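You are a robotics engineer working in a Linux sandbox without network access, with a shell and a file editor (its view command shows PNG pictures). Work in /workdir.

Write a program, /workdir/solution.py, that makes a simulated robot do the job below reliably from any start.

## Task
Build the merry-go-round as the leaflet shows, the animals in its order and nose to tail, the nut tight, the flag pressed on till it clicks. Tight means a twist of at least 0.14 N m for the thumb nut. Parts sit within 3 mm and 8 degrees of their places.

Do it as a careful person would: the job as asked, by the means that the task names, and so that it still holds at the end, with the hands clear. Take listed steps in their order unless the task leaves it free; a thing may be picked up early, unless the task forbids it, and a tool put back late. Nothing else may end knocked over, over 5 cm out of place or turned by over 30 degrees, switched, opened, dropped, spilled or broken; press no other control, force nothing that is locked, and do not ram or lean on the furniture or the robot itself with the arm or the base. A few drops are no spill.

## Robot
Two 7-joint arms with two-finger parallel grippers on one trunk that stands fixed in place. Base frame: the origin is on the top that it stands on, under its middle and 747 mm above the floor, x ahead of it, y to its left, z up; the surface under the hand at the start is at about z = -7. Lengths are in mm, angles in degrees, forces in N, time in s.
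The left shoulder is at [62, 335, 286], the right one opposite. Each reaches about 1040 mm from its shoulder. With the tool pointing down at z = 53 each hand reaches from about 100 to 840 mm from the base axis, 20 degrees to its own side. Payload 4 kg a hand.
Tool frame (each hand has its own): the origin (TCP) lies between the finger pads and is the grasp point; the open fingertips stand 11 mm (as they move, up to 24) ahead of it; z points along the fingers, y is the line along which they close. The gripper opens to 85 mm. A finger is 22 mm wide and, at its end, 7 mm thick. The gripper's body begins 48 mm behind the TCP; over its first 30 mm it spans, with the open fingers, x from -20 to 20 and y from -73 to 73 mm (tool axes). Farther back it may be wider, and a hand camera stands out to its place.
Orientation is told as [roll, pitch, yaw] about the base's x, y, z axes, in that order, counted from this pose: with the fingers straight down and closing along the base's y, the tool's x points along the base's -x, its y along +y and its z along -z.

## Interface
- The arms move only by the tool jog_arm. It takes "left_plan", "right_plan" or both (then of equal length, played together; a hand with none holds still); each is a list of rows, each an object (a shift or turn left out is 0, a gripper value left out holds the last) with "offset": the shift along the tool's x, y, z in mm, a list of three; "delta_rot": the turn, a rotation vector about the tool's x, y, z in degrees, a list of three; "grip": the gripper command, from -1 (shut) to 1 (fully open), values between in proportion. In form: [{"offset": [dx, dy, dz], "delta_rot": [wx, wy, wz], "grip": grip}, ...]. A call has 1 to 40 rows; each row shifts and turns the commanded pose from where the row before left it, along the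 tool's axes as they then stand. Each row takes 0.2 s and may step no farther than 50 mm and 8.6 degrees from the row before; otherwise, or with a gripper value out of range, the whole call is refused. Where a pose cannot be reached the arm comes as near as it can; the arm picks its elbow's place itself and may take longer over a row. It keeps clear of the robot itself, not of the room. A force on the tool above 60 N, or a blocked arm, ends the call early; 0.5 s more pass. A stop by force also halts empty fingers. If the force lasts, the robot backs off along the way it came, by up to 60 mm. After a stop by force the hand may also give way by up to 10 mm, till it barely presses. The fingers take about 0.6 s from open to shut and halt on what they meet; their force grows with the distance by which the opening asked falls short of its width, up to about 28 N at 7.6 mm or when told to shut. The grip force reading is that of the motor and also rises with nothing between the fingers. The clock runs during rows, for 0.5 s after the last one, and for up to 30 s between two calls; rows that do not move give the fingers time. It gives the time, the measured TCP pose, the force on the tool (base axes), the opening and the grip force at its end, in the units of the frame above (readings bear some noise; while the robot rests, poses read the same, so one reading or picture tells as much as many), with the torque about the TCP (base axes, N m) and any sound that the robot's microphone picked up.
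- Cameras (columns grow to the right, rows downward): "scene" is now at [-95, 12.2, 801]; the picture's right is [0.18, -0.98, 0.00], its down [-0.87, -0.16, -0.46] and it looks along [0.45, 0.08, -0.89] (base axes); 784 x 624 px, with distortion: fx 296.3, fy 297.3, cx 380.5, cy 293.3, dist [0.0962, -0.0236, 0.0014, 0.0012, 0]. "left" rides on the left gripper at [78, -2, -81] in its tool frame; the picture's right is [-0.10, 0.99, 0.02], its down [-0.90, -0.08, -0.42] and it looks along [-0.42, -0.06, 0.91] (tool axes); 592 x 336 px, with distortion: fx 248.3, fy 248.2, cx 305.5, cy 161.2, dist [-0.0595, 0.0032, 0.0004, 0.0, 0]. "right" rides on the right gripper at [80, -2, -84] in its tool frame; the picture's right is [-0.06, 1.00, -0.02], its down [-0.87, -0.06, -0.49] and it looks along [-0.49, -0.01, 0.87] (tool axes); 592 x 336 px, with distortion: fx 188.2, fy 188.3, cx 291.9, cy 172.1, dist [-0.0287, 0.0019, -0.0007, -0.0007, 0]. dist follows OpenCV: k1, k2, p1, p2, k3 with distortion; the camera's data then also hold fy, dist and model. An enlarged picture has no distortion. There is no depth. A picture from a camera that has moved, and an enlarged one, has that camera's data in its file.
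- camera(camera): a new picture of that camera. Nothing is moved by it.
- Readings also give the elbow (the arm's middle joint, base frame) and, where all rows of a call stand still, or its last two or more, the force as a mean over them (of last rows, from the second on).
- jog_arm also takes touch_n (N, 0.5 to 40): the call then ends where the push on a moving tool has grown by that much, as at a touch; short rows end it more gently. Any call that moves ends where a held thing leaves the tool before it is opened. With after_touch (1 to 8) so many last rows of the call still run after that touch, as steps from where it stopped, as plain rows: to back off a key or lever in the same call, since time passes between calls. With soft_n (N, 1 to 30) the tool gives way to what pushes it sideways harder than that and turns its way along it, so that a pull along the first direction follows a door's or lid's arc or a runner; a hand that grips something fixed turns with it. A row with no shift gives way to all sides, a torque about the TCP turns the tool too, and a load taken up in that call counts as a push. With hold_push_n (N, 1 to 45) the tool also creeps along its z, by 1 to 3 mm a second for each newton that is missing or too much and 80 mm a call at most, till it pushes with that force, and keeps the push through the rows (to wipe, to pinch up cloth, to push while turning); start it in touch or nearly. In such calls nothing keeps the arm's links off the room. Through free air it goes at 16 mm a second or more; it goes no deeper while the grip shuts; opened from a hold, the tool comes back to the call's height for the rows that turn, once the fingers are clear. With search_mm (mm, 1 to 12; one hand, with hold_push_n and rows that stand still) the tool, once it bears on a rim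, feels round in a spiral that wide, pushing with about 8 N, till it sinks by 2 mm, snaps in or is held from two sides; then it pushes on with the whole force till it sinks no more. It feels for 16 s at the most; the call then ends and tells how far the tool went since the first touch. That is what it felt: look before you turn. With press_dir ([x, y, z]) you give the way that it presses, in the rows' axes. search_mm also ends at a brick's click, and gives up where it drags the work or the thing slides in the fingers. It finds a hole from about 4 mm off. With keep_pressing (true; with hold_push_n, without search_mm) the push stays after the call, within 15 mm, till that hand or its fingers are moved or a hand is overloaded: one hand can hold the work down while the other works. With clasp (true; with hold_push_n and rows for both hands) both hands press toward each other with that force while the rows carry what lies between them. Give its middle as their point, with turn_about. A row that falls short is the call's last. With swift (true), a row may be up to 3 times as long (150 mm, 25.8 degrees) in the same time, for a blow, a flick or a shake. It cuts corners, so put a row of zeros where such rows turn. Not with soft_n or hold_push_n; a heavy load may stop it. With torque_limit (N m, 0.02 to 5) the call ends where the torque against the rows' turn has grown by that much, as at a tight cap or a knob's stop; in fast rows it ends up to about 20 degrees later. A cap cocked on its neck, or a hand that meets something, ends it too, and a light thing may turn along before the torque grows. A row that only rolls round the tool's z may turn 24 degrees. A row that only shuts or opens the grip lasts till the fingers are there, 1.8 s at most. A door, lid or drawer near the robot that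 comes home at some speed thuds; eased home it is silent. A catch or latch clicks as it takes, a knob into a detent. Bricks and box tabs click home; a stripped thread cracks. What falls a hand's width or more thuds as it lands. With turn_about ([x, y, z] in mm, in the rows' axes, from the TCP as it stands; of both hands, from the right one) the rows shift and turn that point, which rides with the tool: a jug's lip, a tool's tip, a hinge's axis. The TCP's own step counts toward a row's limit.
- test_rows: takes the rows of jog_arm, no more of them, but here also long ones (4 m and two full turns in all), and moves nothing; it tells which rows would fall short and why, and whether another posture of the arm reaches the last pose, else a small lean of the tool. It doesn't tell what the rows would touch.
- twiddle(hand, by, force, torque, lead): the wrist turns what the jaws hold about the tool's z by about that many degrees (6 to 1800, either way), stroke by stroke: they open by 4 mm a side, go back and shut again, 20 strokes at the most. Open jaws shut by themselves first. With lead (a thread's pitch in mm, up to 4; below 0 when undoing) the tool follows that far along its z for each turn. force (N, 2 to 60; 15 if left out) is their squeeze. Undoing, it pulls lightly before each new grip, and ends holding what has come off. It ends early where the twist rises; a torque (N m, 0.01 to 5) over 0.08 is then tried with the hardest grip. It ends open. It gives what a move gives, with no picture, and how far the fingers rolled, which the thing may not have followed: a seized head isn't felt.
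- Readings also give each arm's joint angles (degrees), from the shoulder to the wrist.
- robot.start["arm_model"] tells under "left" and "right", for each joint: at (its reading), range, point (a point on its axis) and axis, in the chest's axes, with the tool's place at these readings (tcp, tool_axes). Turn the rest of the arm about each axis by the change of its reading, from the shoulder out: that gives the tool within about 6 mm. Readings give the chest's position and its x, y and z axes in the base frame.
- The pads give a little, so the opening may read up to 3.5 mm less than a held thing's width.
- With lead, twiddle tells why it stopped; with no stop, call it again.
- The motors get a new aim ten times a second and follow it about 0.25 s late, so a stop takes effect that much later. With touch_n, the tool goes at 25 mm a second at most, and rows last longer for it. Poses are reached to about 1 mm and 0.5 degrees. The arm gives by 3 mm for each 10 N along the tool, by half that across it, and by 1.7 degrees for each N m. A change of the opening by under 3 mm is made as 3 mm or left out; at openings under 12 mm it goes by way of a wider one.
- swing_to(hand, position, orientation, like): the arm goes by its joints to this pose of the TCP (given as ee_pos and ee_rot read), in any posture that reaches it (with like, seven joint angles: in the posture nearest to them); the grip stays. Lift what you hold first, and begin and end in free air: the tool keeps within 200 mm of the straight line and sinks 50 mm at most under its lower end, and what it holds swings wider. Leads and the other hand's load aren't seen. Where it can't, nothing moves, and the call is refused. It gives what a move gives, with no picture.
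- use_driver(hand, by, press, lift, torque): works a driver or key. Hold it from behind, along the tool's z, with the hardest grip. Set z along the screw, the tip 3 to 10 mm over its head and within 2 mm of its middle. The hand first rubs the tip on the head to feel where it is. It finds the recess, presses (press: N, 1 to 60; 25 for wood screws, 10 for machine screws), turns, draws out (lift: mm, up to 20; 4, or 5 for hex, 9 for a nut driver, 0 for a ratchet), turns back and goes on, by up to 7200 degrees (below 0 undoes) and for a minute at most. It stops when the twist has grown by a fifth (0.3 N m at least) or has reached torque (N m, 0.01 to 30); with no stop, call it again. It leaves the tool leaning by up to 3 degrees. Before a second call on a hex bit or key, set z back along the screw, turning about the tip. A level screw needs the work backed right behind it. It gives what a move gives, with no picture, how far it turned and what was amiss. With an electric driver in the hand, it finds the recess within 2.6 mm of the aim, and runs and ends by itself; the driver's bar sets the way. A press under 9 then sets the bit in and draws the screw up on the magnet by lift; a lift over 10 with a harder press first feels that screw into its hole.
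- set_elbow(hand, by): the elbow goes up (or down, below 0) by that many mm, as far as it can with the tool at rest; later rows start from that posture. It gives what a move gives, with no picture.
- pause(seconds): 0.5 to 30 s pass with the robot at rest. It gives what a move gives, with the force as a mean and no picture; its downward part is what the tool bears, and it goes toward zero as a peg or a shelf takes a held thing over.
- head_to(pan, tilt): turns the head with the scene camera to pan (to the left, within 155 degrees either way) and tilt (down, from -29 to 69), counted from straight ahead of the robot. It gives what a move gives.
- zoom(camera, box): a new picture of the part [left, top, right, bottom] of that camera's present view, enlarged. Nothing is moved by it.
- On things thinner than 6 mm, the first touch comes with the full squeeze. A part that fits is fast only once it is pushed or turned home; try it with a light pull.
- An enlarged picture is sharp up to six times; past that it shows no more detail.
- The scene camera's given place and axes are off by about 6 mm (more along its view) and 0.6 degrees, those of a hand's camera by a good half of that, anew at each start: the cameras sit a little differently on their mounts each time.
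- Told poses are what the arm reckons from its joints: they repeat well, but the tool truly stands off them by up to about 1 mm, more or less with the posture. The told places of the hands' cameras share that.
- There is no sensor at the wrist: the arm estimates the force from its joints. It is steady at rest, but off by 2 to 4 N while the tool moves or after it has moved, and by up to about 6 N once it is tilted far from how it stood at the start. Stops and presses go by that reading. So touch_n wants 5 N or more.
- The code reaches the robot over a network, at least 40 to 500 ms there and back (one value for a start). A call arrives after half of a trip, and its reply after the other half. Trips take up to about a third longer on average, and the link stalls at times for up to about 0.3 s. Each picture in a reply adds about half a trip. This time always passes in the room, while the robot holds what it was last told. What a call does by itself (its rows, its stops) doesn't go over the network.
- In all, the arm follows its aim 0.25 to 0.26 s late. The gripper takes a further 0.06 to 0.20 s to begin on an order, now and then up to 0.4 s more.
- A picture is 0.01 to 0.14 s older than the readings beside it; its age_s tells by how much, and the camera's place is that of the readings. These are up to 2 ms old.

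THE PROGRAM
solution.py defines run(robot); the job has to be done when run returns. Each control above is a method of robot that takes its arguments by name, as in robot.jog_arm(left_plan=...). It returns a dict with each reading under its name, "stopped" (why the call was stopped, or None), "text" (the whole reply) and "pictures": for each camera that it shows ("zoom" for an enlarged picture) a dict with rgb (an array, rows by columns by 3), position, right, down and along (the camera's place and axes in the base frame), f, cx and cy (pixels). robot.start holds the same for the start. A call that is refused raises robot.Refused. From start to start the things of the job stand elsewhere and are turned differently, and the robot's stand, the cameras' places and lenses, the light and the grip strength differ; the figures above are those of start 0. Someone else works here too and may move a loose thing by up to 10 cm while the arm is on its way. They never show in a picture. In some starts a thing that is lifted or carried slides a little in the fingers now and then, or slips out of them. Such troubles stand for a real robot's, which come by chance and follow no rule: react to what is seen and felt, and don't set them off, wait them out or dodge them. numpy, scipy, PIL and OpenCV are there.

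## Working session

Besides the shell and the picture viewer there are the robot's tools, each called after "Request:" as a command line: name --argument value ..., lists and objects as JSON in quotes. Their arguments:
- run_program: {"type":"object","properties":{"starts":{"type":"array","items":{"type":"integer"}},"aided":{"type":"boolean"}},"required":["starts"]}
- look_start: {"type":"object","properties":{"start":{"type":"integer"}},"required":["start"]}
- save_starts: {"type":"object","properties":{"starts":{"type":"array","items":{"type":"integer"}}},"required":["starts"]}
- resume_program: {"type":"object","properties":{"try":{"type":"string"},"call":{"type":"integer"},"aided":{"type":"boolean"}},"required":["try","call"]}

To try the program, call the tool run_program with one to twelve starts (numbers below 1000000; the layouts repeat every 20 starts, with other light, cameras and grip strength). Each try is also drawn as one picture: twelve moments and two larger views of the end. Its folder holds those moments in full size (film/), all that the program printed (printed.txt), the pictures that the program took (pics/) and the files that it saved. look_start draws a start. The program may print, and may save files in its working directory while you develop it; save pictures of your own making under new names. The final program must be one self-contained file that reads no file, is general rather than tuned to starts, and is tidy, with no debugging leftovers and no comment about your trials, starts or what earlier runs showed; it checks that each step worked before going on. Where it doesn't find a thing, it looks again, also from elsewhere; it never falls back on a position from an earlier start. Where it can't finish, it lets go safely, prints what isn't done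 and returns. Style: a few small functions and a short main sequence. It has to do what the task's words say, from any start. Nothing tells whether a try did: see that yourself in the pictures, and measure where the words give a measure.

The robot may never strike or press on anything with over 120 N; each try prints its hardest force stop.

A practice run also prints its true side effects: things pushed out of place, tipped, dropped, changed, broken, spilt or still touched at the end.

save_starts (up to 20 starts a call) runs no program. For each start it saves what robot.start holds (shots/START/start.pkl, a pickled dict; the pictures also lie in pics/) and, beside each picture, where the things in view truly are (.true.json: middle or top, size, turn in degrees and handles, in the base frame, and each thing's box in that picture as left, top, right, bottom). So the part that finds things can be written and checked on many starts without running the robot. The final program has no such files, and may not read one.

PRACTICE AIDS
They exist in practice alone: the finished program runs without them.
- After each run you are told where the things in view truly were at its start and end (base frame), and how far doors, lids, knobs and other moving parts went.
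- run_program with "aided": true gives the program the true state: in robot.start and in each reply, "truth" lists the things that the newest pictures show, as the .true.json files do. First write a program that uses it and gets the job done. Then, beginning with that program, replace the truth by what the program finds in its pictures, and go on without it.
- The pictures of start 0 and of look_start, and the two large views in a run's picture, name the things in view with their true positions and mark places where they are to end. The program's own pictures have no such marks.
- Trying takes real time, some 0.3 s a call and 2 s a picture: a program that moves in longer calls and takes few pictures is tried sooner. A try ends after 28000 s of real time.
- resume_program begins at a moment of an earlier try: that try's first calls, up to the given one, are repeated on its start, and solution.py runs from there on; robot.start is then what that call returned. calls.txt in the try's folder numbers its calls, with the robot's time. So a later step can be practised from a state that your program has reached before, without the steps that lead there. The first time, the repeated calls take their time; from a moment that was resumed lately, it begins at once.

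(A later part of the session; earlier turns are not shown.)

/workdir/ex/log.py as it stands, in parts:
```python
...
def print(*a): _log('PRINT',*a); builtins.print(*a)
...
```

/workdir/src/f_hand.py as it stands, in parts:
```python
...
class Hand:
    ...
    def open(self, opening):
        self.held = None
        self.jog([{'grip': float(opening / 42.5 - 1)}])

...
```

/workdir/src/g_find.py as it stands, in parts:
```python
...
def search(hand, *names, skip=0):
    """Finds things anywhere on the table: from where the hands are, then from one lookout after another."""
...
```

```bash
cd /workdir && cat src/g_find.py
```

```text
# ---------------------------------------------------------------- finding things

def lookouts(hand, ahead):
    """Tool poses from which the camera looks over the table, or ahead at the leaflet."""
    if ahead:
        return [tool_at((270, y * hand.side, 410), 0, lean) @ shift(*-hand.mount[:3, 3])
                for y, lean in product((10, 110, -70), (17, 35))]
    places = (400, 370, 180, 0), (330, 330, 180, 10), (410, 120, 180, 0), (400, 220, 130, 10), (330, 300, 250, 0)
    return [tool_at((x, y * hand.side, 350), yaw * hand.side, lean) for x, y, yaw, lean in places]


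def post(hand):
    """A parking pose from which the camera looks across at the merry-go-round."""
    aside = np.array([110, 300 * hand.side, 0])
    return tool_at(hand.room['base'].middle + aside + [0, 0, 230], bearing(-aside), 30)


def spot(hand, overview, name):
    """Enlarges the likeliest places of a thing in an overview, and notes it if one of them shows it."""
    room, found = hand.room, []
    for place in room.spots(overview, name)[:4]:
        guesses = list(room.guesses(overview, name, place, (0, 20, 40)))
        reach = max(14, PATCHES[name][1] * 0.8)
        picture = hand.picture(np.mean([guess.middle for guess in guesses], 0), room[name].size.max() / 2 + reach + 8)
        seen = recognise(picture, guesses, reach, room.others(name))
        found += [(score, thing) for score, thing in seen if name == 'leaflet' or picture.tint(thing) > 0.15]
        if any(score > SURE for score, _ in found):
            break
    if found:
        room.note(max(found, key=itemgetter(0))[1])


def search(hand, *names, skip=0):
    """Finds things anywhere on the table: from where the hands are, then from one lookout after another."""
    room, hands, ahead = hand.room, (hand, hand.partner), 'leaflet' in names
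    room.known -= set(names)
    stations = [(each, each.pose) for each in hands if not ahead]
    stations += [(each, pose) for each in hands for pose in lookouts(each, ahead)]
    for each, pose in stations[skip:] + stations[:skip]:
        each.travel(pose)
        if not each.held and pose[2, 3] > 240:
            each.open(85)
        overview = each.picture()
        for name in names:
            if name not in room.known:
                spot(each, overview, name)
        if room.known.issuperset(names):
            return
    raise Trouble('not found: ' + ', '.join(set(names) - room.known))


def go_to_see(hand, thing, options):
    """Goes to that one of some (cost, tool pose) options that suits best for a picture of a thing."""
    def surcharge(pose):
        cost = hand.strain([pose, shift(z=100) @ pose])
        if cost < np.inf:
            cost += hand.crowding([pose], hand.opening, 5 if hand.held else 25)
        if cost < np.inf:
            view = Picture(hand, hand.lens, pose, hand.blinds(pose))
            cost += 4 - 4 * view.share(thing, hand.room.others(thing.name))
            if thing.name in ANIMALS:  # seen edge on, head and tail look much the same
                cost += 5 * max(0, 0.3 - abs(unit(view.eye - thing.middle) @ thing.pose[:3, 1]))
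        return cost
    pose = cheapest(options, surcharge)
    if pose is None:
        raise Trouble(f'there is no view of the {thing.name}')
    hand.travel(pose)


def viewpoints(hand, thing, earlier, aside=0, leans=(-50, -27, 0, 15, 30)):
    """Costs and tool poses that aim the camera at a thing, or aside of it; cheap if unlike earlier pictures."""
    now = posture(hand.shoulder, hand.pose)
    for yaw, lean, farther in product(range(0, 360, 20), leans, (0, 60, 130)):
        tool = tool_at((0, 0, 0), yaw, lean)
        eye, sight = (tool @ hand.mount)[:3, 3], (tool @ hand.mount)[:3, :3] @ unit([aside, 0, 1])
        pose = shift(*(thing.middle - sight * (215 + thing.size.max() / 3 + farther) - eye)) @ tool
        alike = sum(max(0, 0.6 - norm(sight - unit(thing.middle - picture.eye))) for picture in earlier)
        yield 6 * alike + farther / 120 + abs(lean - 8) / 70 + abs(posture(hand.shoulder, pose) - now).max() / 200, pose


def look(hand, name, earlier, *style):
    """A picture of a thing from a new side, and its likeliest poses; if it is gone, it is found anew."""
    room, earlier = hand.room, list(earlier)
    for skip in 0, 0, 2, 4:
        if name not in room.known:
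            search(hand, name, skip=skip)
        thing = room[name]
        go_to_see(hand, thing, viewpoints(hand, thing, earlier, *style))
        picture = hand.portrait(thing)
        patch = apply(thing.pose, np.multiply(PATCHES[name][2], thing.scale))
        found = recognise(picture, [thing, *room.guesses(picture, name, patch)], 14, room.others(name))
        if found:
            room.note(found[0][1])
            return picture, [thing for _, thing in found]
        earlier.append(picture)
        room.known.discard(name)
    raise Trouble(f'the {name} cannot be made out')


def locate(hand, name):
    """Measures the pose of a thing from two sides."""
    room = hand.room
    views = [look(hand, name, [])]
    for _ in range(4):
        views.append(look(hand, name, [picture for picture, _ in views]))
        pictures, found = zip(*views[-2:])
        middle = crossing([picture.eye for picture in pictures], [things[0].middle for things in found])
        score, thing = max((fit(guess.centred(middle), pictures, (3, 3, 3, 8, 8, 8), 2.5, room.others(name))
                            for things in found for guess in things[:2]), key=itemgetter(0))
        if min(picture.score(thing, room.others(name)) for picture in pictures) > SEEN - 0.05:
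            return room.note(thing)
    raise Trouble(f'the views of the {name} do not agree')


def glance(hand, thing, spread):
    """Corrects the pose of a thing from where the hand is; tells whether it is still about there."""
    def merit(pair):
        return pair[0] - abs(bearing((inv(thing.pose) @ pair[1].pose)[:, 0])) / 2000

    picture, others = hand.portrait(thing), hand.room.others(thing.name)
    spin = 180 // len(thing.alike()) if thing.name == 'deck' else 0
    slid = sorted((picture.slide(thing.at(thing.pose @ turn('z', yaw)), 6, 1.5) for yaw in range(-spin, spin + 1, 3)), key=merit)
    score, seen = max((fit(guess, [picture], spread, 2, others) for _, guess in [(0, thing)] + slid[-3:]), key=merit)
    if score > SEEN - 0.1:
        hand.room.note(seen)
    return score > SEEN - 0.1


def calibrate(hand, size_spread):
    """Finds how the camera truly sits on the hand, from views of the base that have to agree."""
    room, told, matches = hand.room, hand.mount, []

    def change(values):
        hand.mount = told @ from_vector(values)
        return room['base'].at(shift(*values[6:9]) @ level(room['base'].pose), 1 + values[9])

    for style in list(product((-0.6, 0.6), ((0, 15), (-50, -40)))) * 6:
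        before = room['base']
        picture, _ = look(hand, 'base', [match[0] for match in matches], *style)
        if norm((room['base'].middle - before.middle)[:2]) > 20:
            matches = []
        matches += picture.match(room['base'], 0.7)
        if len(matches) == 8:
            base = solve(change, (3, 3, 5, 0.35, 0.35, 0.35, 20, 20, 20, size_spread), matches)
            if min(match[0].score(base) for match in matches) > SEEN - 0.1:
                return room.measure(base)
            matches, hand.mount = matches[4:], told
    raise Trouble(f'the views of the {hand.name} camera do not agree')


ICONS = (110.5, 0, 257), (190.5, 0, 257), (-129.5, 0, 172), (-49.5, 0, 172)  # of the leaflet's four animal steps


def read_leaflet(hand):
    """The animals in the order in which the leaflet's steps show them."""
    for pose in lookouts(hand, True):
        hand.travel(pose)
        spot(hand, hand.picture(), 'leaflet')
        shares = []
        for icon in apply(hand.room['leaflet'].pose @ SHEET, ICONS):
            picture = hand.picture(icon, 30)
            pixels = picture.project(icon) + np.mgrid[-9:10, -9:10].T * picture.focal / norm(icon - picture.eye)
            shares.append([0 if name == 'horse' else likeness(sample(picture.rgb, pixels), name, 45).mean() for name in ANIMALS])
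        steps, animals = linear_sum_assignment(shares, maximize=True)
        if sorted(np.array(shares)[steps, animals])[1] > 0.05:
            return [ANIMALS[k] for k in animals]
    raise Trouble('the leaflet cannot be read')
```

```bash
cd /workdir && cat src/h_build.py src/m_main.py; cat mk.sh ex/log.py
```

```text
# ---------------------------------------------------------------- handling the parts

def animal_holds(x, z, length):
    """By the flanks if it stands or has tipped onto an end; by nose and tail if it lies on its side."""
    return ([(shift(along, 0, 14), 10) for along in (-16, -10, 10, 16)]
            + [(shift(z=28.5) @ turn('y', pitch) @ shift(z=-7), 10) for pitch in (-120, -60, 60, 120)]
            + [(shift(x, 0, z) @ turn('XZ', [side, 90]) @ shift(z=-3.5), length) for side in (-90, 90)])


def lying_hold(x, z, yaw, width):
    return shift(x, 0, z) @ turn('YZ', [-90, yaw]), width


# Where a part can be held: the place of the pads' lowest corners, with z up and y across the jaws, and its width there.
HOLDS = {
    'collar': [(shift(z=1.8), 26), lying_hold(11, 13, 0, 26)],
    'deck': [(shift(z=13) @ turn('z', yaw), 30) for yaw in range(0, 90, 18)],
    'column': [(shift(z=25), 22), lying_hold(9, 36, 0, 22), lying_hold(9, 22, 90, 44)],
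    'roof': [(shift(z=22), 30)],
    'nut': [(shift(z=3), 28), lying_hold(12, 16, 0, 28)],
    'flag': [(shift(z=4), 18), lying_hold(7, 13, 0, 18), lying_hold(6, 6, 0, 18), lying_hold(3, 23, 90, 46)],
    'horse': animal_holds(0.5, 34, 50), 'elephant': animal_holds(2, 26, 46),
    'parrot': animal_holds(14.5, 43, 18), 'fish': animal_holds(0, 33, 48),
}
LEANS = 0, -7, 7, -14, 14, -22, 22, -29, 29, -36, 36, -43, 43, -50, 50, -56
SHORT_OF_SEAT = {'nut': 8, 'flag': 2}  # how high they rest before they are screwed or pressed home
DABS = (0, 0), (0, 0), (0, 0.8), (0, -0.8), (1.3, 0), (-1.3, 0), (1.3, 1), (-1.3, -1), (1.3, -1), (-1.3, 1), (2.8, 0), (-2.8, 0)
BACK = shift(z=-35)  # from a grip to where the fingers are clear of the part


def grips(thing):
    """Ways to hold a thing as it lies: cost, tool pose in its frame, width, opening and the poses that it applies to."""
    for hold, width in HOLDS[thing.name]:
        width, poses = width * thing.scale, [pose for pose in thing.alike() if tilt(pose @ hold) < 38]
        for yaw, lean, play in product((0,) if len(poses) == 18 or thing.name == 'deck' else (0, 180), LEANS, (14, 6)):
            off = np.clip(lean / 3, -8, 8)
            tool = tool_at((0, 0, (11 - abs(off)) * np.sin(np.radians(abs(lean)))), yaw, lean) @ shift(-off, 0, -fingertip(width))
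            grip = scaled(hold, thing.scale) @ tool
            lever = norm(apply(grip, [0, 0, 15])[:2]) if tilt(hold) < 45 else 0
            yield abs(lean + 15) / 60 + 1.5 * (play < 10) + (lever / 20) ** 2, grip, width, width + play, poses


def stances(hand, poses, opening):
    """Cost, joint angles and pose for those tool poses that the hand can come to, leave and lift a part from."""
    for pose in poses:
        cost = hand.strain([pose @ BACK, pose, shift(z=max(60, 260 - pose[2, 3])) @ pose])
        if cost < np.inf:
            cost += hand.crowding([pose, pose @ scaled(BACK, 0.4), pose @ BACK], opening)
        if cost < np.inf:  # clutter that has no model stands at the far side of the table
            yield cost + max(0, apply(pose, [40, 0, -120])[0] - 430) / 80, posture(hand.shoulder, pose), pose


def takes(hand, thing):
    """The grips by which the hand can take a thing, easiest first, each with its stances."""
    options = [(cost, grip, width, opening, list(stances(hand, [pose @ grip for pose in poses], opening)))
               for cost, grip, width, opening, poses in grips(thing)]
    return sorted((option for option in options if option[-1]), key=itemgetter(0))


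def plan(hand, name, options, goals):
    """The cost of the easiest take that brings a thing to a goal, and its tool poses, width and opening."""
    best = np.inf, None
    with hand.room.without([name]):
        for cost, grip, width, opening, picks in options:
            for end in stances(hand, [goal @ grip for goal in goals if cost + 1 < best[0]], opening):
                total, start = min(((cost + pick[0] + end[0] + abs(pick[1] - end[1]).max() / 120, pick[2]) for pick in picks),
                                   key=itemgetter(0))
                if total < best[0] and hand.crowding([end[2]], width) < np.inf:
                    best = total, (start, end[2], width, opening)
    return best


def slot_costs(hand, name, options):
    """What it costs to set an animal in its slot after a turn of the deck, and the angle of that turn."""
    room, axis = hand.room, hand.room['deck'].pose[:3, 3]
    for angle in sorted(range(-180, 180, 15), key=abs):
        room.move_built(orbit(axis, angle))
        cost = plan(hand, name, options, [room.seat(name)])[0]
        room.move_built(orbit(axis, -angle))
        yield cost + abs(angle) / 450, angle


def stopover(hand, thing, options, seats):
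    """A plan that puts a thing on the rack, in a slot if it can, so that another grip takes it on from there."""
    def leads_on(stop):
        onward = takes(taker, thing.at(stop))
        if thing.name in ANIMALS and tilt(stop) < 20:
            return any(cost < np.inf for cost, _ in slot_costs(taker, thing.name, onward))
        return plan(taker, thing.name, onward, seats + slots)[1]

    room, taker, rack = hand.room, nearer_hand(hand, 'rack'), level(hand.room['rack'].pose)
    way = thing.at(max(thing.resting_ways(), key=lambda way: way[2, :3] @ thing.pose[2, :3]))
    tops = [rack @ scaled(shift(x, y, 14), thing.scale) @ turn('z', yaw) @ shift(*-way.middle[:2]) @ way.alike()[0]
            for x, y, yaw in product((-5, -35), range(90, -91, -45), range(0, 360, 30))
            if thing.name not in ANIMALS or tilt(way.pose) > 80]
    slots = [rack @ scaled(slot, thing.scale) @ turn('z', yaw) for slot, yaw in product(RACK_SLOTS, (0, 180))]
    slots = [slot for slot in slots if thing.name in ANIMALS and room.gap(thing.at(slot), 'rack') > 5]
    for stop in slots + [top for top in tops if room.gap(thing.at(top), 'rack') > 22]:
        first = plan(hand, thing.name, options, [stop])[1]
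        if first and (tilt(stop) < 20 < tilt(thing.pose) and thing.name in ANIMALS or leads_on(stop)):
            return first


def nearer_hand(hand, name):
    return hand if (hand.room[name].middle[1] - hand.room.anchor.middle[1] - 60) * hand.side > 0 else hand.partner


def reach(hand, name, pose, opening):
    """Brings the fingers to a thing, after a last look from just in front of it."""
    room, before = hand.room, hand.room[name]
    hand.open(opening)
    hand.travel(pose @ BACK)
    if not glance(hand, before, (1, 1, 0.05, 0.05, 0.05, 0.5)):
        raise Trouble(f'the {name} is no longer where it was')
    pose = room[name].pose @ inv(before.pose) @ pose
    hand.move(pose @ BACK)
    if hand.feel(pose, 4) and hand.miss(pose) > 4:
        raise Trouble(f'the fingers met something on their way to the {name}')


def pick(hand, name, pose, width, opening):
    reach(hand, name, pose, opening)
    hand.open(0)
    if abs(hand.opening - width) > 5:
        raise Trouble(f'the fingers missed the {name}')
    hand.held = hand.room[name].at(inv(hand.pose) @ hand.room[name].pose)
    hand.room.known.discard(name)


def side_view(hand, held):
    """A picture of a held thing from the other hand, set right by where that one sees the merry-go-round."""
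    room, partner = hand.room, hand.partner
    partner.open(85)
    blinds = partner.blinds(partner.pose) + hand.blinds(hand.pose, False, 130)
    score, seen = nudge(room.anchor, partner.portrait(room.anchor, blinds), 3, room.others(room.anchor.name) + [held])
    picture = partner.portrait(held, blinds)
    if score > SEEN:
        picture.tool = shift(*(room.anchor.middle - seen.middle)) @ picture.tool
    return picture


def check_hold(hand):
    """Looks from both hands how the held thing sits between the fingers: it may have slid or swung."""
    held, pads = hand.held.at(hand.pose @ hand.held.pose), hand.pose @ shift(z=18)
    own, side = hand.portrait(held, hand.blinds(hand.pose, False)), side_view(hand, held)
    pictures = [own, side] if side.share(held, hand.room.others()) > 0.35 else [own]
    slid = [held.at(shift(z=z) @ pads @ shift(x) @ turn('y', swing) @ inv(pads) @ held.pose)
            for x, z, swing in product((-3, 0, 3), range(-22, 5, 2), range(-24, 25, 6))]
    slid.sort(key=lambda guess: sum(picture.slide(guess, 0, 2)[0] for picture in pictures))
    fits = [fit(guess, pictures, (1.5, 0.5, 1.5, 0.7, 3, 0.7), 2, hand.room.others(), hand.pose) for guess in [held] + slid[-8:]]
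    _, best = max(fits, key=lambda pair: pair[0] - norm(pair[1].middle - held.middle) / 150)
    score, seen = nudge(best, own, 1)
    if score > SEEN - 0.1:
        hand.held = seen.at(inv(hand.pose) @ seen.pose)


def check_holder(hand, name, hover):
    """Looks past the held thing at what it is to go onto, from as near to a pose above that as may be."""
    room, planned = hand.room, hand.room[name].pose
    for _ in range(3):
        above = shift(*(room[name].pose - planned)[:2, 3]) @ hover
        aside = [(0, 0, 0)] + list(product((50, 110, 190), range(0, 360, 45), (10, 70)))
        go_to_see(hand, room[name], [((r + z) / 130, shift(*apply(turn('z', yaw), [r, 0, z])) @ above) for r, yaw, z in aside])
        if glance(hand, room[name].at(level(room[name].pose)), (3, 3, 0, 0, 0, 2)):
            return
        search(hand, name)
    raise Trouble(f'the {name} cannot be made out')


def ease_on(hand):
    """Pushes a ring that has caught on the rod and, if it stays, feels round for the way on."""
    caught = hand.pose[2, 3]
    hand.jog([{}] * 6, hold_push_n=8, press_dir=hand.down)
    if hand.pose[2, 3] > caught - 3.5:
        hand.jog([{}] * 3, hold_push_n=8, search_mm=4, press_dir=hand.down)


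def lower(hand, depth, on_rod=False):
    """Lowers the held thing, feeling its way where it catches on the rod; tells whether it rests at about that depth."""
    height = hand.pose[2, 3] - depth
    for tries in range(5 * on_rod, -1, -1):
        touched = hand.feel(shift(z=height - 8 - hand.pose[2, 3]) @ hand.pose, 2.5 if on_rod else 1.3)
        if hand.pose[2, 3] < height + (10 if depth > 50 else 4):
            return touched
        if tries:
            ease_on(hand)
    return False


def place(hand, holder, goal, opening):
    """Sets the held thing down at a pose on a holder, straight from above, and lets go."""
    room, name = hand.room, hand.held.name
    on_rod = holder != 'rack' and name not in ANIMALS
    rise = room.table + ROD_TIP * hand.held.scale + 20 - goal[2, 3] if on_rod else 30
    goal = inv(level(room[holder].pose)) @ shift(z=rise) @ goal

    def hover():
        return level(room[holder].pose) @ goal @ shift(*offset) @ inv(hand.held.pose)

    for offset in [(0, 0)] * 3 if on_rod else DABS:
        check_holder(hand, holder, hover())
        hand.travel(hover())
        check_hold(hand)
        glance(hand, room[holder], (1, 1, 0, 0, 0, 1))
        hand.travel(hover(), 0.4)
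        hand.sink(shift(z=-15) @ hover())
        if lower(hand, rise - 15, on_rod):
            room.put(hand.held.at(hand.pose @ hand.held.pose))
            hand.open(opening)
            return hand.move(hand.pose @ BACK, within=2)
        hand.move(shift(z=hover()[2, 3] - hand.pose[2, 3]) @ hand.pose, within=2)
    raise Trouble(f'the {name} does not go home')


def touches(point, leans):
    """Tool poses that bring the shut fingertips to just above a point."""
    return [tool_at(point + [0, 0, 4], yaw, lean) @ shift(-np.clip(lean / 2, -9, 9), 0, -fingertip(0))
            for yaw, lean in product(range(0, 360, 20), leans)]


def stroke(hand, name, poses):
    """Draws a thing along under the shut fingertips, which follow poses that lie just above it."""
    reach(hand, name, poses[0], 0)
    hand.feel(shift(z=-10) @ hand.pose, 1)
    lowered = shift(*(hand.pose - poses[0])[:3, 3])
    hand.follow([lowered @ pose for pose in poses[1:]], 4, hold_push_n=6, press_dir=hand.down)
    hand.move(shift(z=20) @ hand.pose, within=2)


def turning_stroke(hand, angles):
    """The first of some angles by which a hand can turn the deck, with that hand and its tool poses."""
    room, axis = hand.room, hand.room['deck'].pose[:3, 3]
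    rim = apply(room['deck'].pose, np.array([60, 0, 10]) * room['deck'].scale)
    tips = [tip for yaw in range(0, 360, 45) for tip in touches(apply(orbit(axis, yaw), rim), (0, -22, 22))]
    starts = sorted(((cost, each, tip) for each in (hand, hand.partner) for cost, _, tip in stances(each, tips, 0)),
                    key=itemgetter(0))
    with room.without(room.built):  # what is built keeps its distance, as it turns with the hand
        for angle, (_, each, tip) in product(angles, starts):
            arc = [orbit(axis, part) @ tip for part in spaced(0, angle, 15)]
            if each.strain(arc) < 4 and each.crowding(arc + [arc[-1] @ BACK], 0) < np.inf:
                return angle, each, arc


def turn_deck(hand, name, options):
    """Turns the deck, if that is worth it, so that an animal's slot comes to where it is easiest to get at."""
    room, costs = hand.room, list(slot_costs(hand, name, options))
    better = [angle for cost, angle in sorted(costs) if cost + 1 < costs[0][0]]
    way = better and turning_stroke(hand, better)
    if way:
        angle, hand, arc = way
        stroke(hand, 'deck', arc)
        room.move_built(orbit(room['deck'].pose[:3, 3], angle))
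        locate(hand, 'deck')


def carry(hand, name):
    """Takes a part to its seat or, where no grip serves at both ends, to a stopover; tells whether there was a way."""
    room, thing = hand.room, hand.room[name]
    options = takes(hand, thing)
    if name in ANIMALS:
        turn_deck(hand, name, options)
    seats = thing.at(room.seat(name) @ shift(z=SHORT_OF_SEAT.get(name, 0))).alike()
    if name == 'deck':
        seats = [seat @ turn('z', yaw) for seat, yaw in product(seats, range(0, 90, 18))]
    holder, way = room.anchor.name, plan(hand, name, options, seats)[1]
    if way is None:
        holder, way = 'rack', stopover(hand, thing, options, seats)
    if way:
        start, end, width, opening = way
        pick(hand, name, start, width, opening)
        place(hand, holder, end @ inv(start) @ thing.pose, opening)
    return bool(way)


def drag(hand, name):
    """Draws a part that cannot be gripped into the open; tells whether there was a way."""
    room, thing = hand.room, hand.room[name]
    top = thing.points[thing.points[:, 2] > thing.points[:, 2].max() - 2].mean(0)
    tips = touches(top, LEANS) if thing.size[2] < 38 or abs(thing.pose[2, 2]) < 0.94 else []
    options = [(cost - tilt(pose) / 20, pose) for cost, _, pose in stances(hand, tips, 0)]
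    moves = [shift(*apply(turn('z', yaw), [35, 0, 0])) for yaw in range(0, 360, 20)]
    for move in sorted(moves, key=lambda move: -room.gap(thing.at(shift(z=1) @ move @ thing.pose)) - move[0, 3] / 4)[:6]:
        pose = cheapest(options, lambda pose: 0 if any(stances(hand, [move @ pose], 0)) else np.inf)
        if pose is not None:
            stroke(hand, name, [pose, move @ pose])
            return True
    return False


def is_seated(hand, name, above=0):
    """Looks whether a part sits where it belongs, or at most so much higher."""
    room = hand.room
    locate(hand, name)
    if norm((room[name].middle - room.seat(name)[:3, 3])[:2]) < 120:
        glance(hand, room.anchor, (3, 3, 0, 0, 0, 2))
    errors = [to_vector(inv(room.seat(name)) @ pose) for pose in room[name].alike()]
    return any(norm(e[:2]) < 3 and -3 < e[2] < above + 3 and norm(e[3:6 if name in ANIMALS else 5]) < 8 for e in errors)


def let_go(hand):
    """Puts a held thing back where it was taken and draws the hand away."""
    if hand.held:
        origin = hand.room[hand.held.name].pose @ inv(hand.held.pose)
        hand.travel(shift(z=20) @ origin, 0.3)
        lower(hand, 20)
    if hand.pose[2, 3] < 250:
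        hand.open(min(85, hand.opening + 8))
        hand.move(hand.pose @ BACK, within=2)


# ---------------------------------------------------------------- the job

TORQUE = 0.2  # N m, safely over the 0.14 that count as tight


def prepare(left, right):
    """Parks the hands, calibrates their cameras, reads the leaflet and finds the parts."""
    for hand in left, right:
        hand.rise()
    for hand in left, right:
        hand.swing(hand.parking)
        hand.balance()
    search(right, 'leaflet')
    right.travel(lookouts(right, False)[2])
    search(right, 'base')
    calibrate(right, 0.05)
    left.room.note_tub(left.picture())
    right.room.order = read_leaflet(right)
    calibrate(left, 0.0005)
    left.travel(left.parking)
    search(right, 'deck', 'roof', 'rack', 'column', *ANIMALS, 'collar', 'nut', 'flag')
    left.parking, right.parking = post(left), post(right)


def mount(hand, name):
    """Brings a part nearer to its seat unless it is seen to be there; tells whether it was."""
    room = hand.room
    room.count_built(name, False)
    if is_seated(hand, name, SHORT_OF_SEAT.get(name, 0)):
        room.count_built(name, True)
        return True
    if not any(means(each, name) for means, each in product((carry, drag), (hand, hand.partner))):
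        raise Trouble(f'the {name} cannot be taken as it lies')
    return False


def reach_from_above(hand, name, point, opening):
    """Brings the fingertips of the hand that is best placed for it straight down to a point; gives that hand."""
    poses = [tool_at(point, yaw, 0) @ shift(z=-fingertip(opening)) for yaw in range(0, 360, 20)]
    options = [(cost, each, pose) for each in (hand, hand.partner) for cost, _, pose in stances(each, poses, opening)]
    if not options:
        raise Trouble(f'the {name} is out of reach')
    _, hand, pose = min(options, key=itemgetter(0))
    reach(hand, name, pose, opening)
    return hand


def tighten(hand, name):
    """Screws the nut down; tells whether it took the twist and is seen to sit on the roof."""
    nut = hand.room[name]
    hand = reach_from_above(hand, name, nut.middle - [0, 0, 2], nut.size[0] + 14)
    tight = any('rose to the torque' in hand.call(hand.robot.twiddle, hand=hand.name, by=720, torque=TORQUE, lead=1.25)['text']
                for _ in range(5))
    hand.move(hand.pose @ BACK, within=2)
    return is_seated(hand, name) and tight


def press(hand, name):
    """Presses on the flag's pole, harder and harder; tells whether it clicked and is seen to sit on the rod."""
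    flag = hand.room[name]
    if not hand.room.clicked:
        hand = reach_from_above(hand, name, apply(flag.pose, [0, 0, flag.size[2] + 3]), 0)
        hand.feel(hand.pose @ shift(z=8), 1)
        for force in range(12, 46, 4):
            if not hand.room.clicked:
                hand.jog([{}] * 6, hold_push_n=force)
        hand.move(hand.pose @ BACK, within=2)
    return is_seated(hand, name) and hand.room.clicked


def attempt(hand, step, name):
    """Goes at a step until it is seen to have worked; tells whether it has."""
    for _ in range(8):
        try:
            if step(nearer_hand(hand, name), name):
                return True
        except Trouble as trouble:
            print(f'Trying again: {trouble}.')
            for each in hand, hand.partner:
                with suppress(Trouble):
                    let_go(each)
    return False


def run(robot):
    room = Room()
    left, right = Hand(robot, room, 'left'), Hand(robot, room, 'right')
    left.partner, right.partner = right, left
    try:
        prepare(left, right)
        steps = [(mount, name) for name in ('collar', 'deck', *room.order, 'column', *room.order, 'roof', 'nut')]
        steps += [(tighten, 'nut'), (mount, 'flag'), (press, 'flag')]
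        while steps and attempt(right, *steps[0]):
            steps.pop(0)
        print('Not done: ' + ', '.join(f'{step.__name__} {name}' for step, name in steps) if steps else 'All done.')
        for hand in left, right:
            hand.travel(hand.parking)
    except Trouble as trouble:
        print(f'Stopped: {trouble}.')
cd /workdir; cat src/*.py "$@" > solution.py; python -m py_compile solution.py && wc -l solution.py

# ======== development logging
import pickle,builtins,sys,time,traceback
np.set_printoptions(precision=1,suppress=True,linewidth=200)
_f=open('log.txt','w',buffering=1); _S={'t':0,'depth':0,'T':{},'n':0}; _P=[]
def _log(*a): builtins.print(f"{_S['t']:.0f}"+' '*_S['depth'],*a,file=_f)
def print(*a): _log('PRINT',*a); builtins.print(*a)
def _yl(P): return int((bearing(P[:,1])+90)%360-180),int(round(np.degrees(np.arctan2(-P[2,0],-P[2,2]))))
def _err(t):
    T=_S['T'].get(t.name); s=f"{t.middle} y{bearing(t.pose[:,0]):.0f} t{tilt(t.pose):.1f}"
    return s+(f" err{t.middle-T['centre']} y{T['yaw']:.0f} t{T['tilt']}" if T else '')
class _Rob:
    def __init__(s,r): s.r=r; s.start=r.start; s.Refused=r.Refused
    def __getattr__(s,n):
        def f(**k):
            _S['n']+=1
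            try: r=getattr(s.r,n)(**k)
            except s.Refused as e: _log('REFUSED',n,e); raise
            _S['t']=r.get('time_s',_S['t'])
            if n in('zoom','camera'): _S['T']={**_S['T'],**{t['name'].split()[-1]:t for t in r.get('truth',[])}}; return r
            _S['T']={}
            h=k.get('hand') or ('left' if 'left_plan' in k else 'right')
            x=[l for l in r['text'].split('\n') if not l.startswith(('left','right','chest','head','time_s','truth'))]
            x=' '.join(x).replace('the force on the tool changed by as much as was asked','TOUCH').replace("; the commanded pose now lies on the row's line, as far along as the tool got",'')
            if r['stopped'] or n!='jog_arm' or len(k)>1 or 'heard' in x or 'reach' in x: _log(f"#{_S['n']}",n,[a for a in k if a not in('hand','left_plan','right_plan')],np.array(r[h+'_ee_pos']),'F',np.array(r[h+'_contact_force']),'w',r[h+'_gripper_width'],x[:260])
            return r
        return f
def _wrap(name,after=None,owner=None):
    f=getattr(owner,name) if owner else globals()[name]
    def g(*a,**k):
        _S['depth']+=1
        try: r=f(*a,**k)
        except Trouble as e: _S['depth']-=1; _log(name,'TROUBLE',e); raise
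        _S['depth']-=1
        if after: _log(name,after(r,*a,**k))
        return r
    g.__name__=name
    setattr(owner,name,g) if owner else globals().__setitem__(name,g)
_pic=Hand.picture
def _picture(h,*a,**k):
    p=_pic(h,*a,**k); p.k=len(_P); st=[f.name for f in traceback.extract_stack() if f.name not in('g','_picture','portrait','<genexpr>')]
    if len(_P)%20==19: pickle.dump(_P,open('log.pkl','wb'))
    if len(_P)>340: raise SystemError('too many pictures')
    _P.append(dict(k=p.k,n=_S['n'],t=_S['t'],hand=h.name,tool=h.pose,mount=h.mount,grey=h.grey,opening=h.opening,f=p.focal,c=p.centre,stack=st[-3:],fits=[],table=h.room.table,built=list(h.room.built),
        held=h.held and (h.held.name,h.held.scale,h.held.pose),known=set(h.room.known),things={n:(t.scale,t.pose) for n,t in h.room.things.items()},truth=_S['T'])); return p
Hand.picture=_picture
_fit=fit
def fit(thing,pictures,*a,**k):
    r=_fit(thing,pictures,*a,**k)
    for p in pictures: _P[p.k]['fits'].append((r[0],r[1].name,r[1].scale,r[1].pose,len(pictures)))
    return r
_best=lambda n=1:f"p{len(_P)-1} {max([f[0] for f in _P[-1]['fits'] if f[4]>=n],default=0):.2f}"
_wrap('spot',lambda r,h,o,n:f"{h.name[0]} {n} {_best()} "+(_err(h.room[n]) if n in h.room.known else 'NO'))
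_wrap('look',lambda r,h,n,*e:f"{n} {_yl(h.pose)} {_best()} {_err(h.room[n])}")
_wrap('locate',lambda r,h,n:f"{n} {_best(2)} {_err(h.room[n])}")
_wrap('glance',lambda r,h,t,*s:f"{t.name} {r} {_best()} d{h.room[t.name].middle-t.middle} y{bearing(h.room[t.name].pose[:,0]):.1f}")
_wrap('calibrate',lambda r,h,s:f"{h.name} s={h.room['base'].scale:.3f} table {h.room.table:.1f} {_err(h.room['base'])}")
_wrap('read_leaflet',lambda r,h:r)
_wrap('pick',lambda r,h,n,*a:f"{n} {_yl(h.pose)} w{h.opening} {h.held.middle}")
_wrap('check_hold',lambda r,h:f"p{len(_P)-3} own{_P[-3]['fits'][-1][0]:.2f} both{_P[-3]['fits'][0][0]:.2f}>{max(f[0] for f in _P[-3]['fits'][:-1]):.2f}/{_P[-3]['fits'][0][4]} fix{_P[-2]['fits'][0][0]:.2f}{(h.room.anchor.pose-_P[-2]['fits'][0][3])[:3,3]} d{to_vector(inv(_P[-3]['held'][2])@h.held.pose)} {_err(h.held.at(h.pose@h.held.pose))}")
_wrap('lower',lambda r,h,z,*a:f"{r} {_yl(h.pose)}")
_wrap('place',lambda r,h,holder,*a:holder)
_wrap('is_seated',lambda r,h,n,*a:f"{n} {r} {min((to_vector(inv(h.room.seat(n))@p) for p in h.room[n].alike()),key=norm)}")
_wrap('travel',None,Hand)
_wrap('stroke',lambda r,h,n,P:f'{n} {h.name} {_yl(P[0])} {_yl(P[-1])} {len(P)}')
_wrap('note_tub',lambda r,room,p:[f.box[:,:2].ravel() for f in room.fixtures[3:]]+[_S['T'].get('tub',{}).get(k) for k in('centre','size')],Room)
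_wrap('drag',lambda r,h,n:f'{n} {r} {_yl(h.pose)}')
_run=run
def run(robot):
    t0=time.process_time()
    try: _run(_Rob(robot))
    except Exception: _log(traceback.format_exc()); builtins.print('CRASH',traceback.format_exc()[-300:])
    finally: _log('END cpu',int(time.process_time()-t0),'pics',len(_P),'calls',_S['n']); pickle.dump(_P,open('log.pkl','wb'))
```

```bash
cd /workdir && cat w2.py lg.sh ed.py; cat sh.py | head -60; ls runs | tail -12
```

```text
from t12 import *
from sh import Run
import dev
def state(run,st,k):
    room,L,R=world(st%20); room.order=['horse','elephant','parrot','fish']; r=Run(run,st); q=r.get(k).hand.room
    room.known=set()
    for n in q.known: room.put(q[n])
    room.built=q.built; room.table=q.table; room.count_built('x',False)
    for h in L,R: h.mount=[d for d in r.P if d['hand']==h.name][-1]['mount']
    return room,L,R
cat $(ls -d runs/${1:+$(printf %03d $1)}*${2:+_start$2} | tail -1)/log.txt | sed "s/\([^ ]\)  */\1 /g; s/\[ /[/g; s/ \]/]/g; s/jog_arm //; s/'//g; s/hold_push_n, search_mm, press_dir/search/; s/the [a-z]* tool went since the first touch/went/; s/stopped in row [0-9]* ([a-z]* hand)//; s/; the commanded pose is now the measured one//; s/it sank and bears again, or is held from two sides/SANK/; s/\. / /g; s/\.\]/]/g" | grep -v "${X:-look \|set_elbow\|swing_to\|spot }" | cut -c1-260
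def sub(f,*pairs):
    p=[x for x in __import__('glob').glob('/workdir/src/*.py')+__import__('glob').glob('/workdir/ex/*.py') if f in x.split('/')[-1]]; assert len(p)==1,p; p=p[0]; s=open(p).read()
    for a,b in zip(pairs[::2],pairs[1::2]):
        if isinstance(a,tuple):
            i=s.index(a[0]); j=s.index(a[1],i) if a[1] else len(s); s=s[:i]+b+s[j:]
        else:
            assert a in s,a; s=s.replace(a,b)
    open(p,'w').write(s)
from dev import *
class Run:
    def __init__(s,a,b):
        s.dir=sorted(glob.glob(f'/workdir/runs/{int(a):03d}_start{b}'))[-1]; s.P=pickle.load(open(s.dir+'/log.pkl','rb'))
        s.files=sorted(glob.glob(s.dir+'/pics/*zoom*.png'),key=lambda f:int(f.split('/')[-1].split('_')[0]))
    def get(s,k):
        d=s.P[k]; h=Hand.__new__(Hand); h.name,h.pose,h.mount,h.grey,h.opening=d['hand'],d['tool'],d['mount'],d['grey'],d['opening']
        h.held=d['held'] and Thing(*d['held']); room=h.room=Room(); room.table,room.known,room.built,room.growths=d['table'],set(d['known']),list(d['built']),(1,)
        for n,(sc,pose) in d['things'].items(): room[n].scale,room[n].pose=sc,pose
        room.order=['horse','elephant','parrot','fish']; room.count_built('x',False)
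        p=Picture(h,dict(rgb=cv2.imread(s.files[k])[...,::-1],f=d['f'],cx=d['c'][0],cy=d['c'][1]),h.pose,h.blinds(h.pose,'check_hold' not in d['stack'])); p.d=d
        p.best=max(d['fits'],key=lambda f:f[0]+f[4],default=None); p.thing=p.best and room[p.best[1]].at(p.best[3]); return p
if __name__=='__main__':
    ims=[]; cols=int(sys.argv[1])
    for a in sys.argv[2:]:
        if ':' in a: r=Run(*a.split(':')); continue
        p=r.get(int(a)); im=draw(p,*([p.thing] if p.best else []),others=p.hand.room.others(p.best[1]) if p.best else [])
        cv2.putText(im,f"{a} {p.d['stack'][-1]} {p.best[1]} {p.best[0]:.2f}" if p.best else a,(3,20),0,.7,(0,0,255),2); ims.append(im)
    mont(ims,'v/a.png',cols,min(592,1260//cols))
035_start1
036_start7
037_start10
037_start11
037_start12
037_start14
037_start16
037_start17
037_start18
037_start2
037_start8
037_start9
```

```bash
cd /workdir && for s in 2 8 9 10 11 12 14 16 17 18; do echo "== $s"; grep -h "calibrate " runs/037_*$s/log.txt 2>/dev/null | head -0; bash lg.sh 37 $s | grep -E "calibrate|spot . rack" | cut -c1-170; done; bash lg.sh 37 14 | grep -E "check_hold" | cut -c1-200
```

```text
== 2
84 calibrate right s=0.963 table -3.0 [263 -149.3 74.5] y-1 t0.0 err[0 -0.3 0.5] y-85 t0
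160 calibrate left s=0.963 table -3.4 [263.4 -149 74.1] y1 t0.0 err[0.4 0 0.1] y-85 t0
== 8
80 calibrate right s=1.037 table -1.2 [267.3 -17.5 82.2] y0 t0.0 err[0.3 -0.5 0.2] y-83 t0
146 calibrate left s=1.037 table -1.1 [267.9 -17.7 82.3] y-1 t0.0 err[0.9 -0.7 0.3] y-83 t0
== 9
82 calibrate right s=1.031 table -6.9 [258.1 93.5 76.2] y0 t0.0 err[0.1 -1.5 1.2] y-97 t0
155 calibrate left s=1.031 table -7.2 [258 95 75.9] y1 t0.0 err[0 -0 0.9] y-97 t0
== 10
81 calibrate right s=1.006 table -3.9 [266.4 -10.7 77] y1 t0.0 err[0.4 0.3 0] y-76 t0
148 calibrate left s=1.005 table -3.7 [266.3 -10.3 77.2] y-1 t0.0 err[0.3 0.7 0.2] y-76 t0
== 11
104 calibrate right s=0.944 table -9.4 [256.9 -88.9 66.6] y0 t0.0 err[-0.1 0.1 0.6] y-99 t0
167 calibrate left s=0.944 table -9.8 [256.9 -89.1 66.2] y-0 t0.0 err[-0.1 -0.1 0.2] y-99 t0
== 12
85 calibrate right s=1.072 table -4.9 [280 71.1 81.4] y-1 t0.0 err[-0 0.1 0.4] y-86 t0
157 calibrate left s=1.072 table -5.4 [280 71 80.9] y-0 t0.0 err[0 0 -0.1] y-86 t0
== 14
90 calibrate right s=0.948 table -9.0 [243.6 63.8 67.3] y0 t0.0 err[-0.4 -1.2 0.3] y-58 t0
166 calibrate left s=0.948 table -8.0 [244 65.7 68.3] y1 t0.0 err[0 0.7 1.3] y-58 t0
== 16
112 calibrate right s=0.971 table -9.3 [311.4 64.5 68.9] y-1 t0.0 err[0.4 -0.5 -0.1] y-103 t0
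199 calibrate left s=0.971 table -10.1 [311.3 65 68.1] y0 t0.0 err[0.3 0 -0.9] y-103 t0
== 17
87 calibrate right s=1.084 table -1.1 [259.6 100.9 86.2] y0 t0.0 err[0.6 -0.1 0.2] y-84 t0
157 calibrate left s=1.083 table -0.8 [259.4 100.8 86.4] y-0 t0.0 err[0.4 -0.2 0.4] y-84 t0
== 18
87 calibrate right s=0.974 table -8.7 [269.7 47.1 69.7] y0 t0.0 err[-0.3 0.1 0.7] y-91 t0
153 calibrate left s=0.974 table -9.7 [270.3 45.8 68.7] y0 t0.0 err[0.3 -1.2 -0.3] y-91 t0
256 check_hold p48 own0.91 both0.90>0.91/1 fix0.39[-0.3 -0 0.2] d[-0.7 -0.5 -0.6 0.5 -0.5 -0] [243.6 65.4 168.4] y-97 t0.7 err[0.6 -0.6 0.4] y-120 t0
375 check_hold p63 own0.83 both0.83>0.83/2 fix0.57[1.2 1 0.9] d[-0.8 0.2 -0.1 0.2 -0.1 -0] [244.2 68.3 177.2] y0 t0.1 err[-1.8 1.3 0.2] y-90 t0
525 check_hold p77 own0.89 both0.73>0.81/2 fix0.87[3.8 -1.7 0.4] d[2 -0.5 -0.4 -0.1 -1.1 0.4] [211.3 27.4 77.9] y-43 t1.2 err[-0.7 -0.6 -0.1] y-44 t1
612 check_hold p88 own0.84 both0.84>0.87/1 fix0.78[2.9 -1.7 0.9] d[-0.8 0.2 -0.7 -0.3 -0.2 0.4] [277.4 31.5 75.1] y47 t0.6 err[-1.6 -0.5 0.1] y46 t0
786 check_hold p102 own0.89 both0.59>0.65/2 fix0.21[0.4 -0.3 0.3] d[-2.8 -0.1 -2.1 0.3 8.2 -0.2] [247.6 15.6 75.5] y4 t8.2 err[-0.4 -0.4 -1.5] y5 t0
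822 check_hold p107 own0.90 both0.66>0.66/2 fix0.21[0.5 -0.2 0.1] d[-0.2 0.3 0.1 0.5 -0 0.4] [247.8 16.6 79.7] y6 t0.3 err[-0.2 -1.4 -1.3] y6 t8
```

```bash
cd /workdir && bash lg.sh 37 14 | awk '$1>600 && $1<900' | cut -c1-220; python sh.py 3 37:14 78 89 103 102 104 108
```

```text
605 glance deck True p87 0.82 d[-0.6 -0.6 0] y-133.9
612 check_hold p88 own0.84 both0.84>0.87/1 fix0.78[2.9 -1.7 0.9] d[-0.8 0.2 -0.7 -0.3 -0.2 0.4] [277.4 31.5 75.1] y47 t0.6 err[-1.6 -0.5 0.1] y46 t0
612 glance deck True p91 0.80 d[0.5 0.7 0] y-133.6
630 #314 [touch_n] [291 45.6 67.9] F [2 -0.4 -1.1] w 9.5 : TOUCH
630 lower True (-133, 22)
634 place deck
646 locate elephant p93 0.86 [279 34.3 47.2] y46 t0.2 err[-1 0.3 1.2] y46 t0
646 glance deck True p94 0.83 d[-1.3 0.1 -0] y-133.8
646 is_seated elephant True [1.7 -0.4 1 -0.2 -0 0.2]
660 locate parrot p96 0.84 [317.5 -90.5 24.5] y2 t0.4 err[-0.5 -0.5 1.5] y2 t0
660 is_seated parrot False [-162.4 106.3 -23.2 0.3 0.3 -134.3]
704 glance deck True p97 0.80 d[1.7 -0.6 0] y-133.2
712 #341 [touch_n] [281.9 105.4 56.7] F [0.5 1.2 -0.6] w 0.0 
716 #342 [touch_n] [281.7 105.4 50.2] F [0.4 0.2 0.5] w 0.0 : TOUCH
724 #343 [hold_push_n, press_dir] [245 7.8 50] F [2 -0.6 5.5] w 0.0 
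727 stroke deck right (20, 0) (-115, 0) 11
745 locate deck p99 0.81 [244 64.4 49.2] y94 t0.2 err[-1 -0.6 17.2] y-176 t0
767 glance parrot True p100 0.93 d[0.3 -0.5 -0] y1.7
774 #366 [touch_n] [336.1 -90.1 44.9] F [0.7 1.3 -0.9] w 23.9 
775 pick parrot (2, -22) w9.5 [9.2 -0.1 25.9]
779 glance deck True p101 0.78 d[0.6 -0.7 0] y94.4
786 check_hold p102 own0.89 both0.59>0.65/2 fix0.21[0.4 -0.3 0.3] d[-2.8 -0.1 -2.1 0.3 8.2 -0.2] [247.6 15.6 75.5] y4 t8.2 err[-0.4 -0.4 -1.5] y5 t0
786 glance deck True p105 0.82 d[-0.3 0.3 0] y94.3
809 #389 [touch_n] [261.7 18.4 78.2] F [-0.1 0.3 -0.3] w 9.5 : TOUCH
809 lower False (4, -14)
814 glance deck True p106 0.74 d[0 0.2 0] y95.1
822 check_hold p107 own0.90 both0.66>0.66/2 fix0.21[0.5 -0.2 0.1] d[-0.2 0.3 0.1 0.5 -0 0.4] [247.8 16.6 79.7] y6 t0.3 err[-0.2 -1.4 -1.3] y6 t8
822 glance deck True p110 0.89 d[-0.6 -0.4 0] y95.0
841 #410 [touch_n] [262 18.4 78.1] F [1 0.5 -0.8] w 9.5 : TOUCH
841 lower True (5, -14)
844 place deck
895 locate parrot p119 0.86 [110.7 -15 -3.6] y-50 t90.1 err[-0.3 -1 1.4] y-50 t90
895 is_seated parrot False [-154.8 -31.4 -32.8 -82.4 43.1 -42.5]
```

View /workdir/v/a.png

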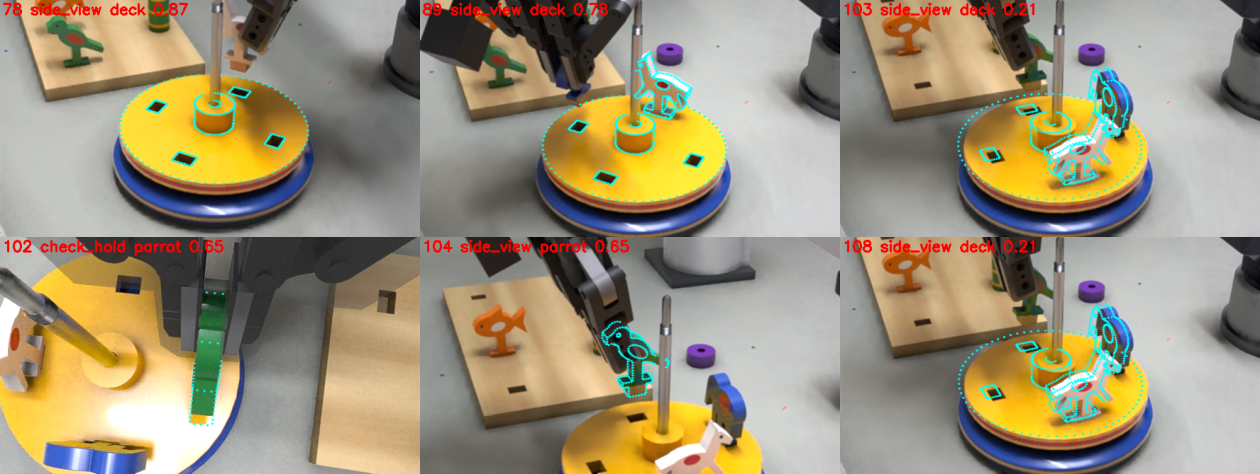

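```bash
cd /workdir && X="set_elbow\|swing_to\|spot " bash lg.sh 37 18 | grep -n -E "column|PRINT|TROUBLE|force" | head -24 | cut -c1-220; echo; for s in 2 8 9 10 11 12 14 16 17 18; do X=zzz bash lg.sh 37 $s | grep -E "spot . rack" | cut -c1-170; done
```

```text
38:294 #164 [] [261.4 -166.5 66.6] F [0.1 -1 1.3] w 56.0 stops so far: 1, the hardest at 66 N : the force on the tool passed its limit at 66 N (the readings are from after the stop)
39:294 travel TROUBLE the right hand was stopped on its way
40:294 pick TROUBLE the right hand was stopped on its way
41:294 PRINT Trying again: the right hand was stopped on its way.
48:357 stroke TROUBLE the collar is no longer where it was
49:357 drag TROUBLE the collar is no longer where it was
50:357 PRINT Trying again: the collar is no longer where it was.
56:389 locate TROUBLE the views of the collar do not agree
57:389 is_seated TROUBLE the views of the collar do not agree
58:389 PRINT Trying again: the views of the collar do not agree.
67:461 pick TROUBLE the collar is no longer where it was
68:461 PRINT Trying again: the collar is no longer where it was.
90:588 pick TROUBLE the collar is no longer where it was
91:588 PRINT Trying again: the collar is no longer where it was.
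105:650 PRINT Not done: mount collar, mount deck, mount horse, mount elephant, mount parrot, mount fish, mount column, mount horse, mount elephant, mount parrot, mount fish, mount roof, mount nut, tighten nut, mount flag

170 spot r rack p32 0.96 [325.9 -380.1 2.9] y-2 t0.2 err[-0.1 -0.1 -0.1] y-92 t0
157 spot r rack p38 0.97 [370.7 -244.5 5.4] y12 t0.3 err[-0.3 0.5 0.4] y-78 t0
163 spot r rack p33 0.82 [329.1 -172.5 4.4] y-9 t1.7 err[0.1 -6.5 4.4] y-99 t0
160 spot r rack p32 0.88 [340.4 -272.2 2.1] y8 t0.3 err[0.4 0.8 -0.9] y-82 t0
177 spot r rack p32 0.95 [334.7 -333.1 -3.5] y0 t0.1 err[0.7 -0.1 -0.5] y-90 t0
165 spot r rack p34 0.91 [349.2 -186 1] y1 t0.3 err[-0.8 1 -1] y-89 t0
178 spot r rack p33 0.84 [283.1 -190.9 -2.1] y2 t0.3 err[-0.9 0.1 0.9] y-88 t0
209 spot r rack p32 0.96 [349.7 -213.7 -4.5] y3 t0.2 err[-0.3 0.3 -1.5] y-86 t0
166 spot r rack p33 0.93 [339 -166.5 7.5] y5 t2.3
162 spot r rack p33 0.84 [298.1 -202.6 -3] y5 t0.7 err[2.1 -1.6 -1] y-85 t0
536 spot r rack p87 0.96 [277.7 -209.4 -2.7] y3 t0.3 err[-0.3 -0.4 -0.7] y-87 t0
```

```bash
cd /workdir && cat > st1.py <<'E'
import re,glob,numpy as np,sys,collections
D=collections.defaultdict(list)
for f in sum([glob.glob(f'runs/{int(r):03d}_start*/log.txt') for r in sys.argv[1:]],[]):
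    for l in open(f):
        m=re.search(r'locate (\w+) p(\d+) ([\d.]+) \[(.*?)\] y(\S+) t([\d.]+) err\[(.*?)\] y(\S+) t(\d+)',l)
        if m and m[1]!='deck':
            e=np.array(m[7].split(),float); D[m[1]].append(np.r_[e,float(m[6])-float(m[9])])
            if abs(e).max()>2.6 or 4<abs(float(m[6])-float(m[9]))<170: print(f.split('/')[1],l.strip()[:150])
for k,v in D.items():
    v=np.array(v); print(k,len(v),np.median(v,0).round(1),np.percentile(abs(v-np.median(v,0)),90,axis=0).round(1))
E
python st1.py 37 32 | sed 's/  */ /g'
```

```text
037_start10 1502 locate nut p176 0.79 [265.8 -10.9 137.6] y-18 t5.9 err[-0.2 0.1 -0.4] y-20 t0
037_start18 225 locate collar p51 0.72 [ 233.3 -174.7 8.4] y-0 t6.0 err[ 1.3 1.3 -1.6] y-71 t0
037_start18 342 locate collar p68 0.71 [ 230.2 -173.8 -0. ] y0 t3.9 err[ 3.2 -9.8 -10. ] y-73 t0
037_start18 479 locate collar p83 0.77 [ 223.1 -184.3 7.4] y3 t4.3 err[ 1.1 -1.3 -2.6] y-73 t0
037_start18 598 locate collar p98 0.88 [ 240.8 -124.7 7.3] y2 t2.1 err[ 0.8 -1.7 -2.7] y-85 t0
032_start1 195 locate collar p55 0.86 [398.3 -52. 0.2] y-5 t4.4 err[-0.7 0. -0.8] y-87 t0
032_start1 1680 locate flag p205 0.64 [ 206.5 -223.7 10.2] y-61 t95.5 err[-1.5 -2.7 2.2] y57 t96
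collar 52 [ 0.2 -0.4 0.2 0.4] [1.1 1.1 1.9 3.9]
horse 44 [ 0. -0.2 0.4 0.2] [0.7 0.6 1. 0.2]
elephant 47 [0.1 0. 0.5 0.3] [0.7 0.6 0.9 0.3]
parrot 43 [0. 0. 0.8 0.4] [0.8 0.9 0.9 0.3]
fish 35 [0. 0. 0.4 0.3] [0.8 0.7 0.8 0.3]
column 25 [ 0.2 -0.1 0.6 0.5] [0.6 0.8 1.1 0.8]
roof 22 [ 0.2 0.2 -0.2 0.2] [0.9 0.4 0.8 0.4]
nut 32 [0. 0. 0.4 0.2] [0.6 0.9 0.9 0.4]
flag 43 [ 0. -0.2 0.3 0.2] [0.8 0.7 1.2 0.9]
```

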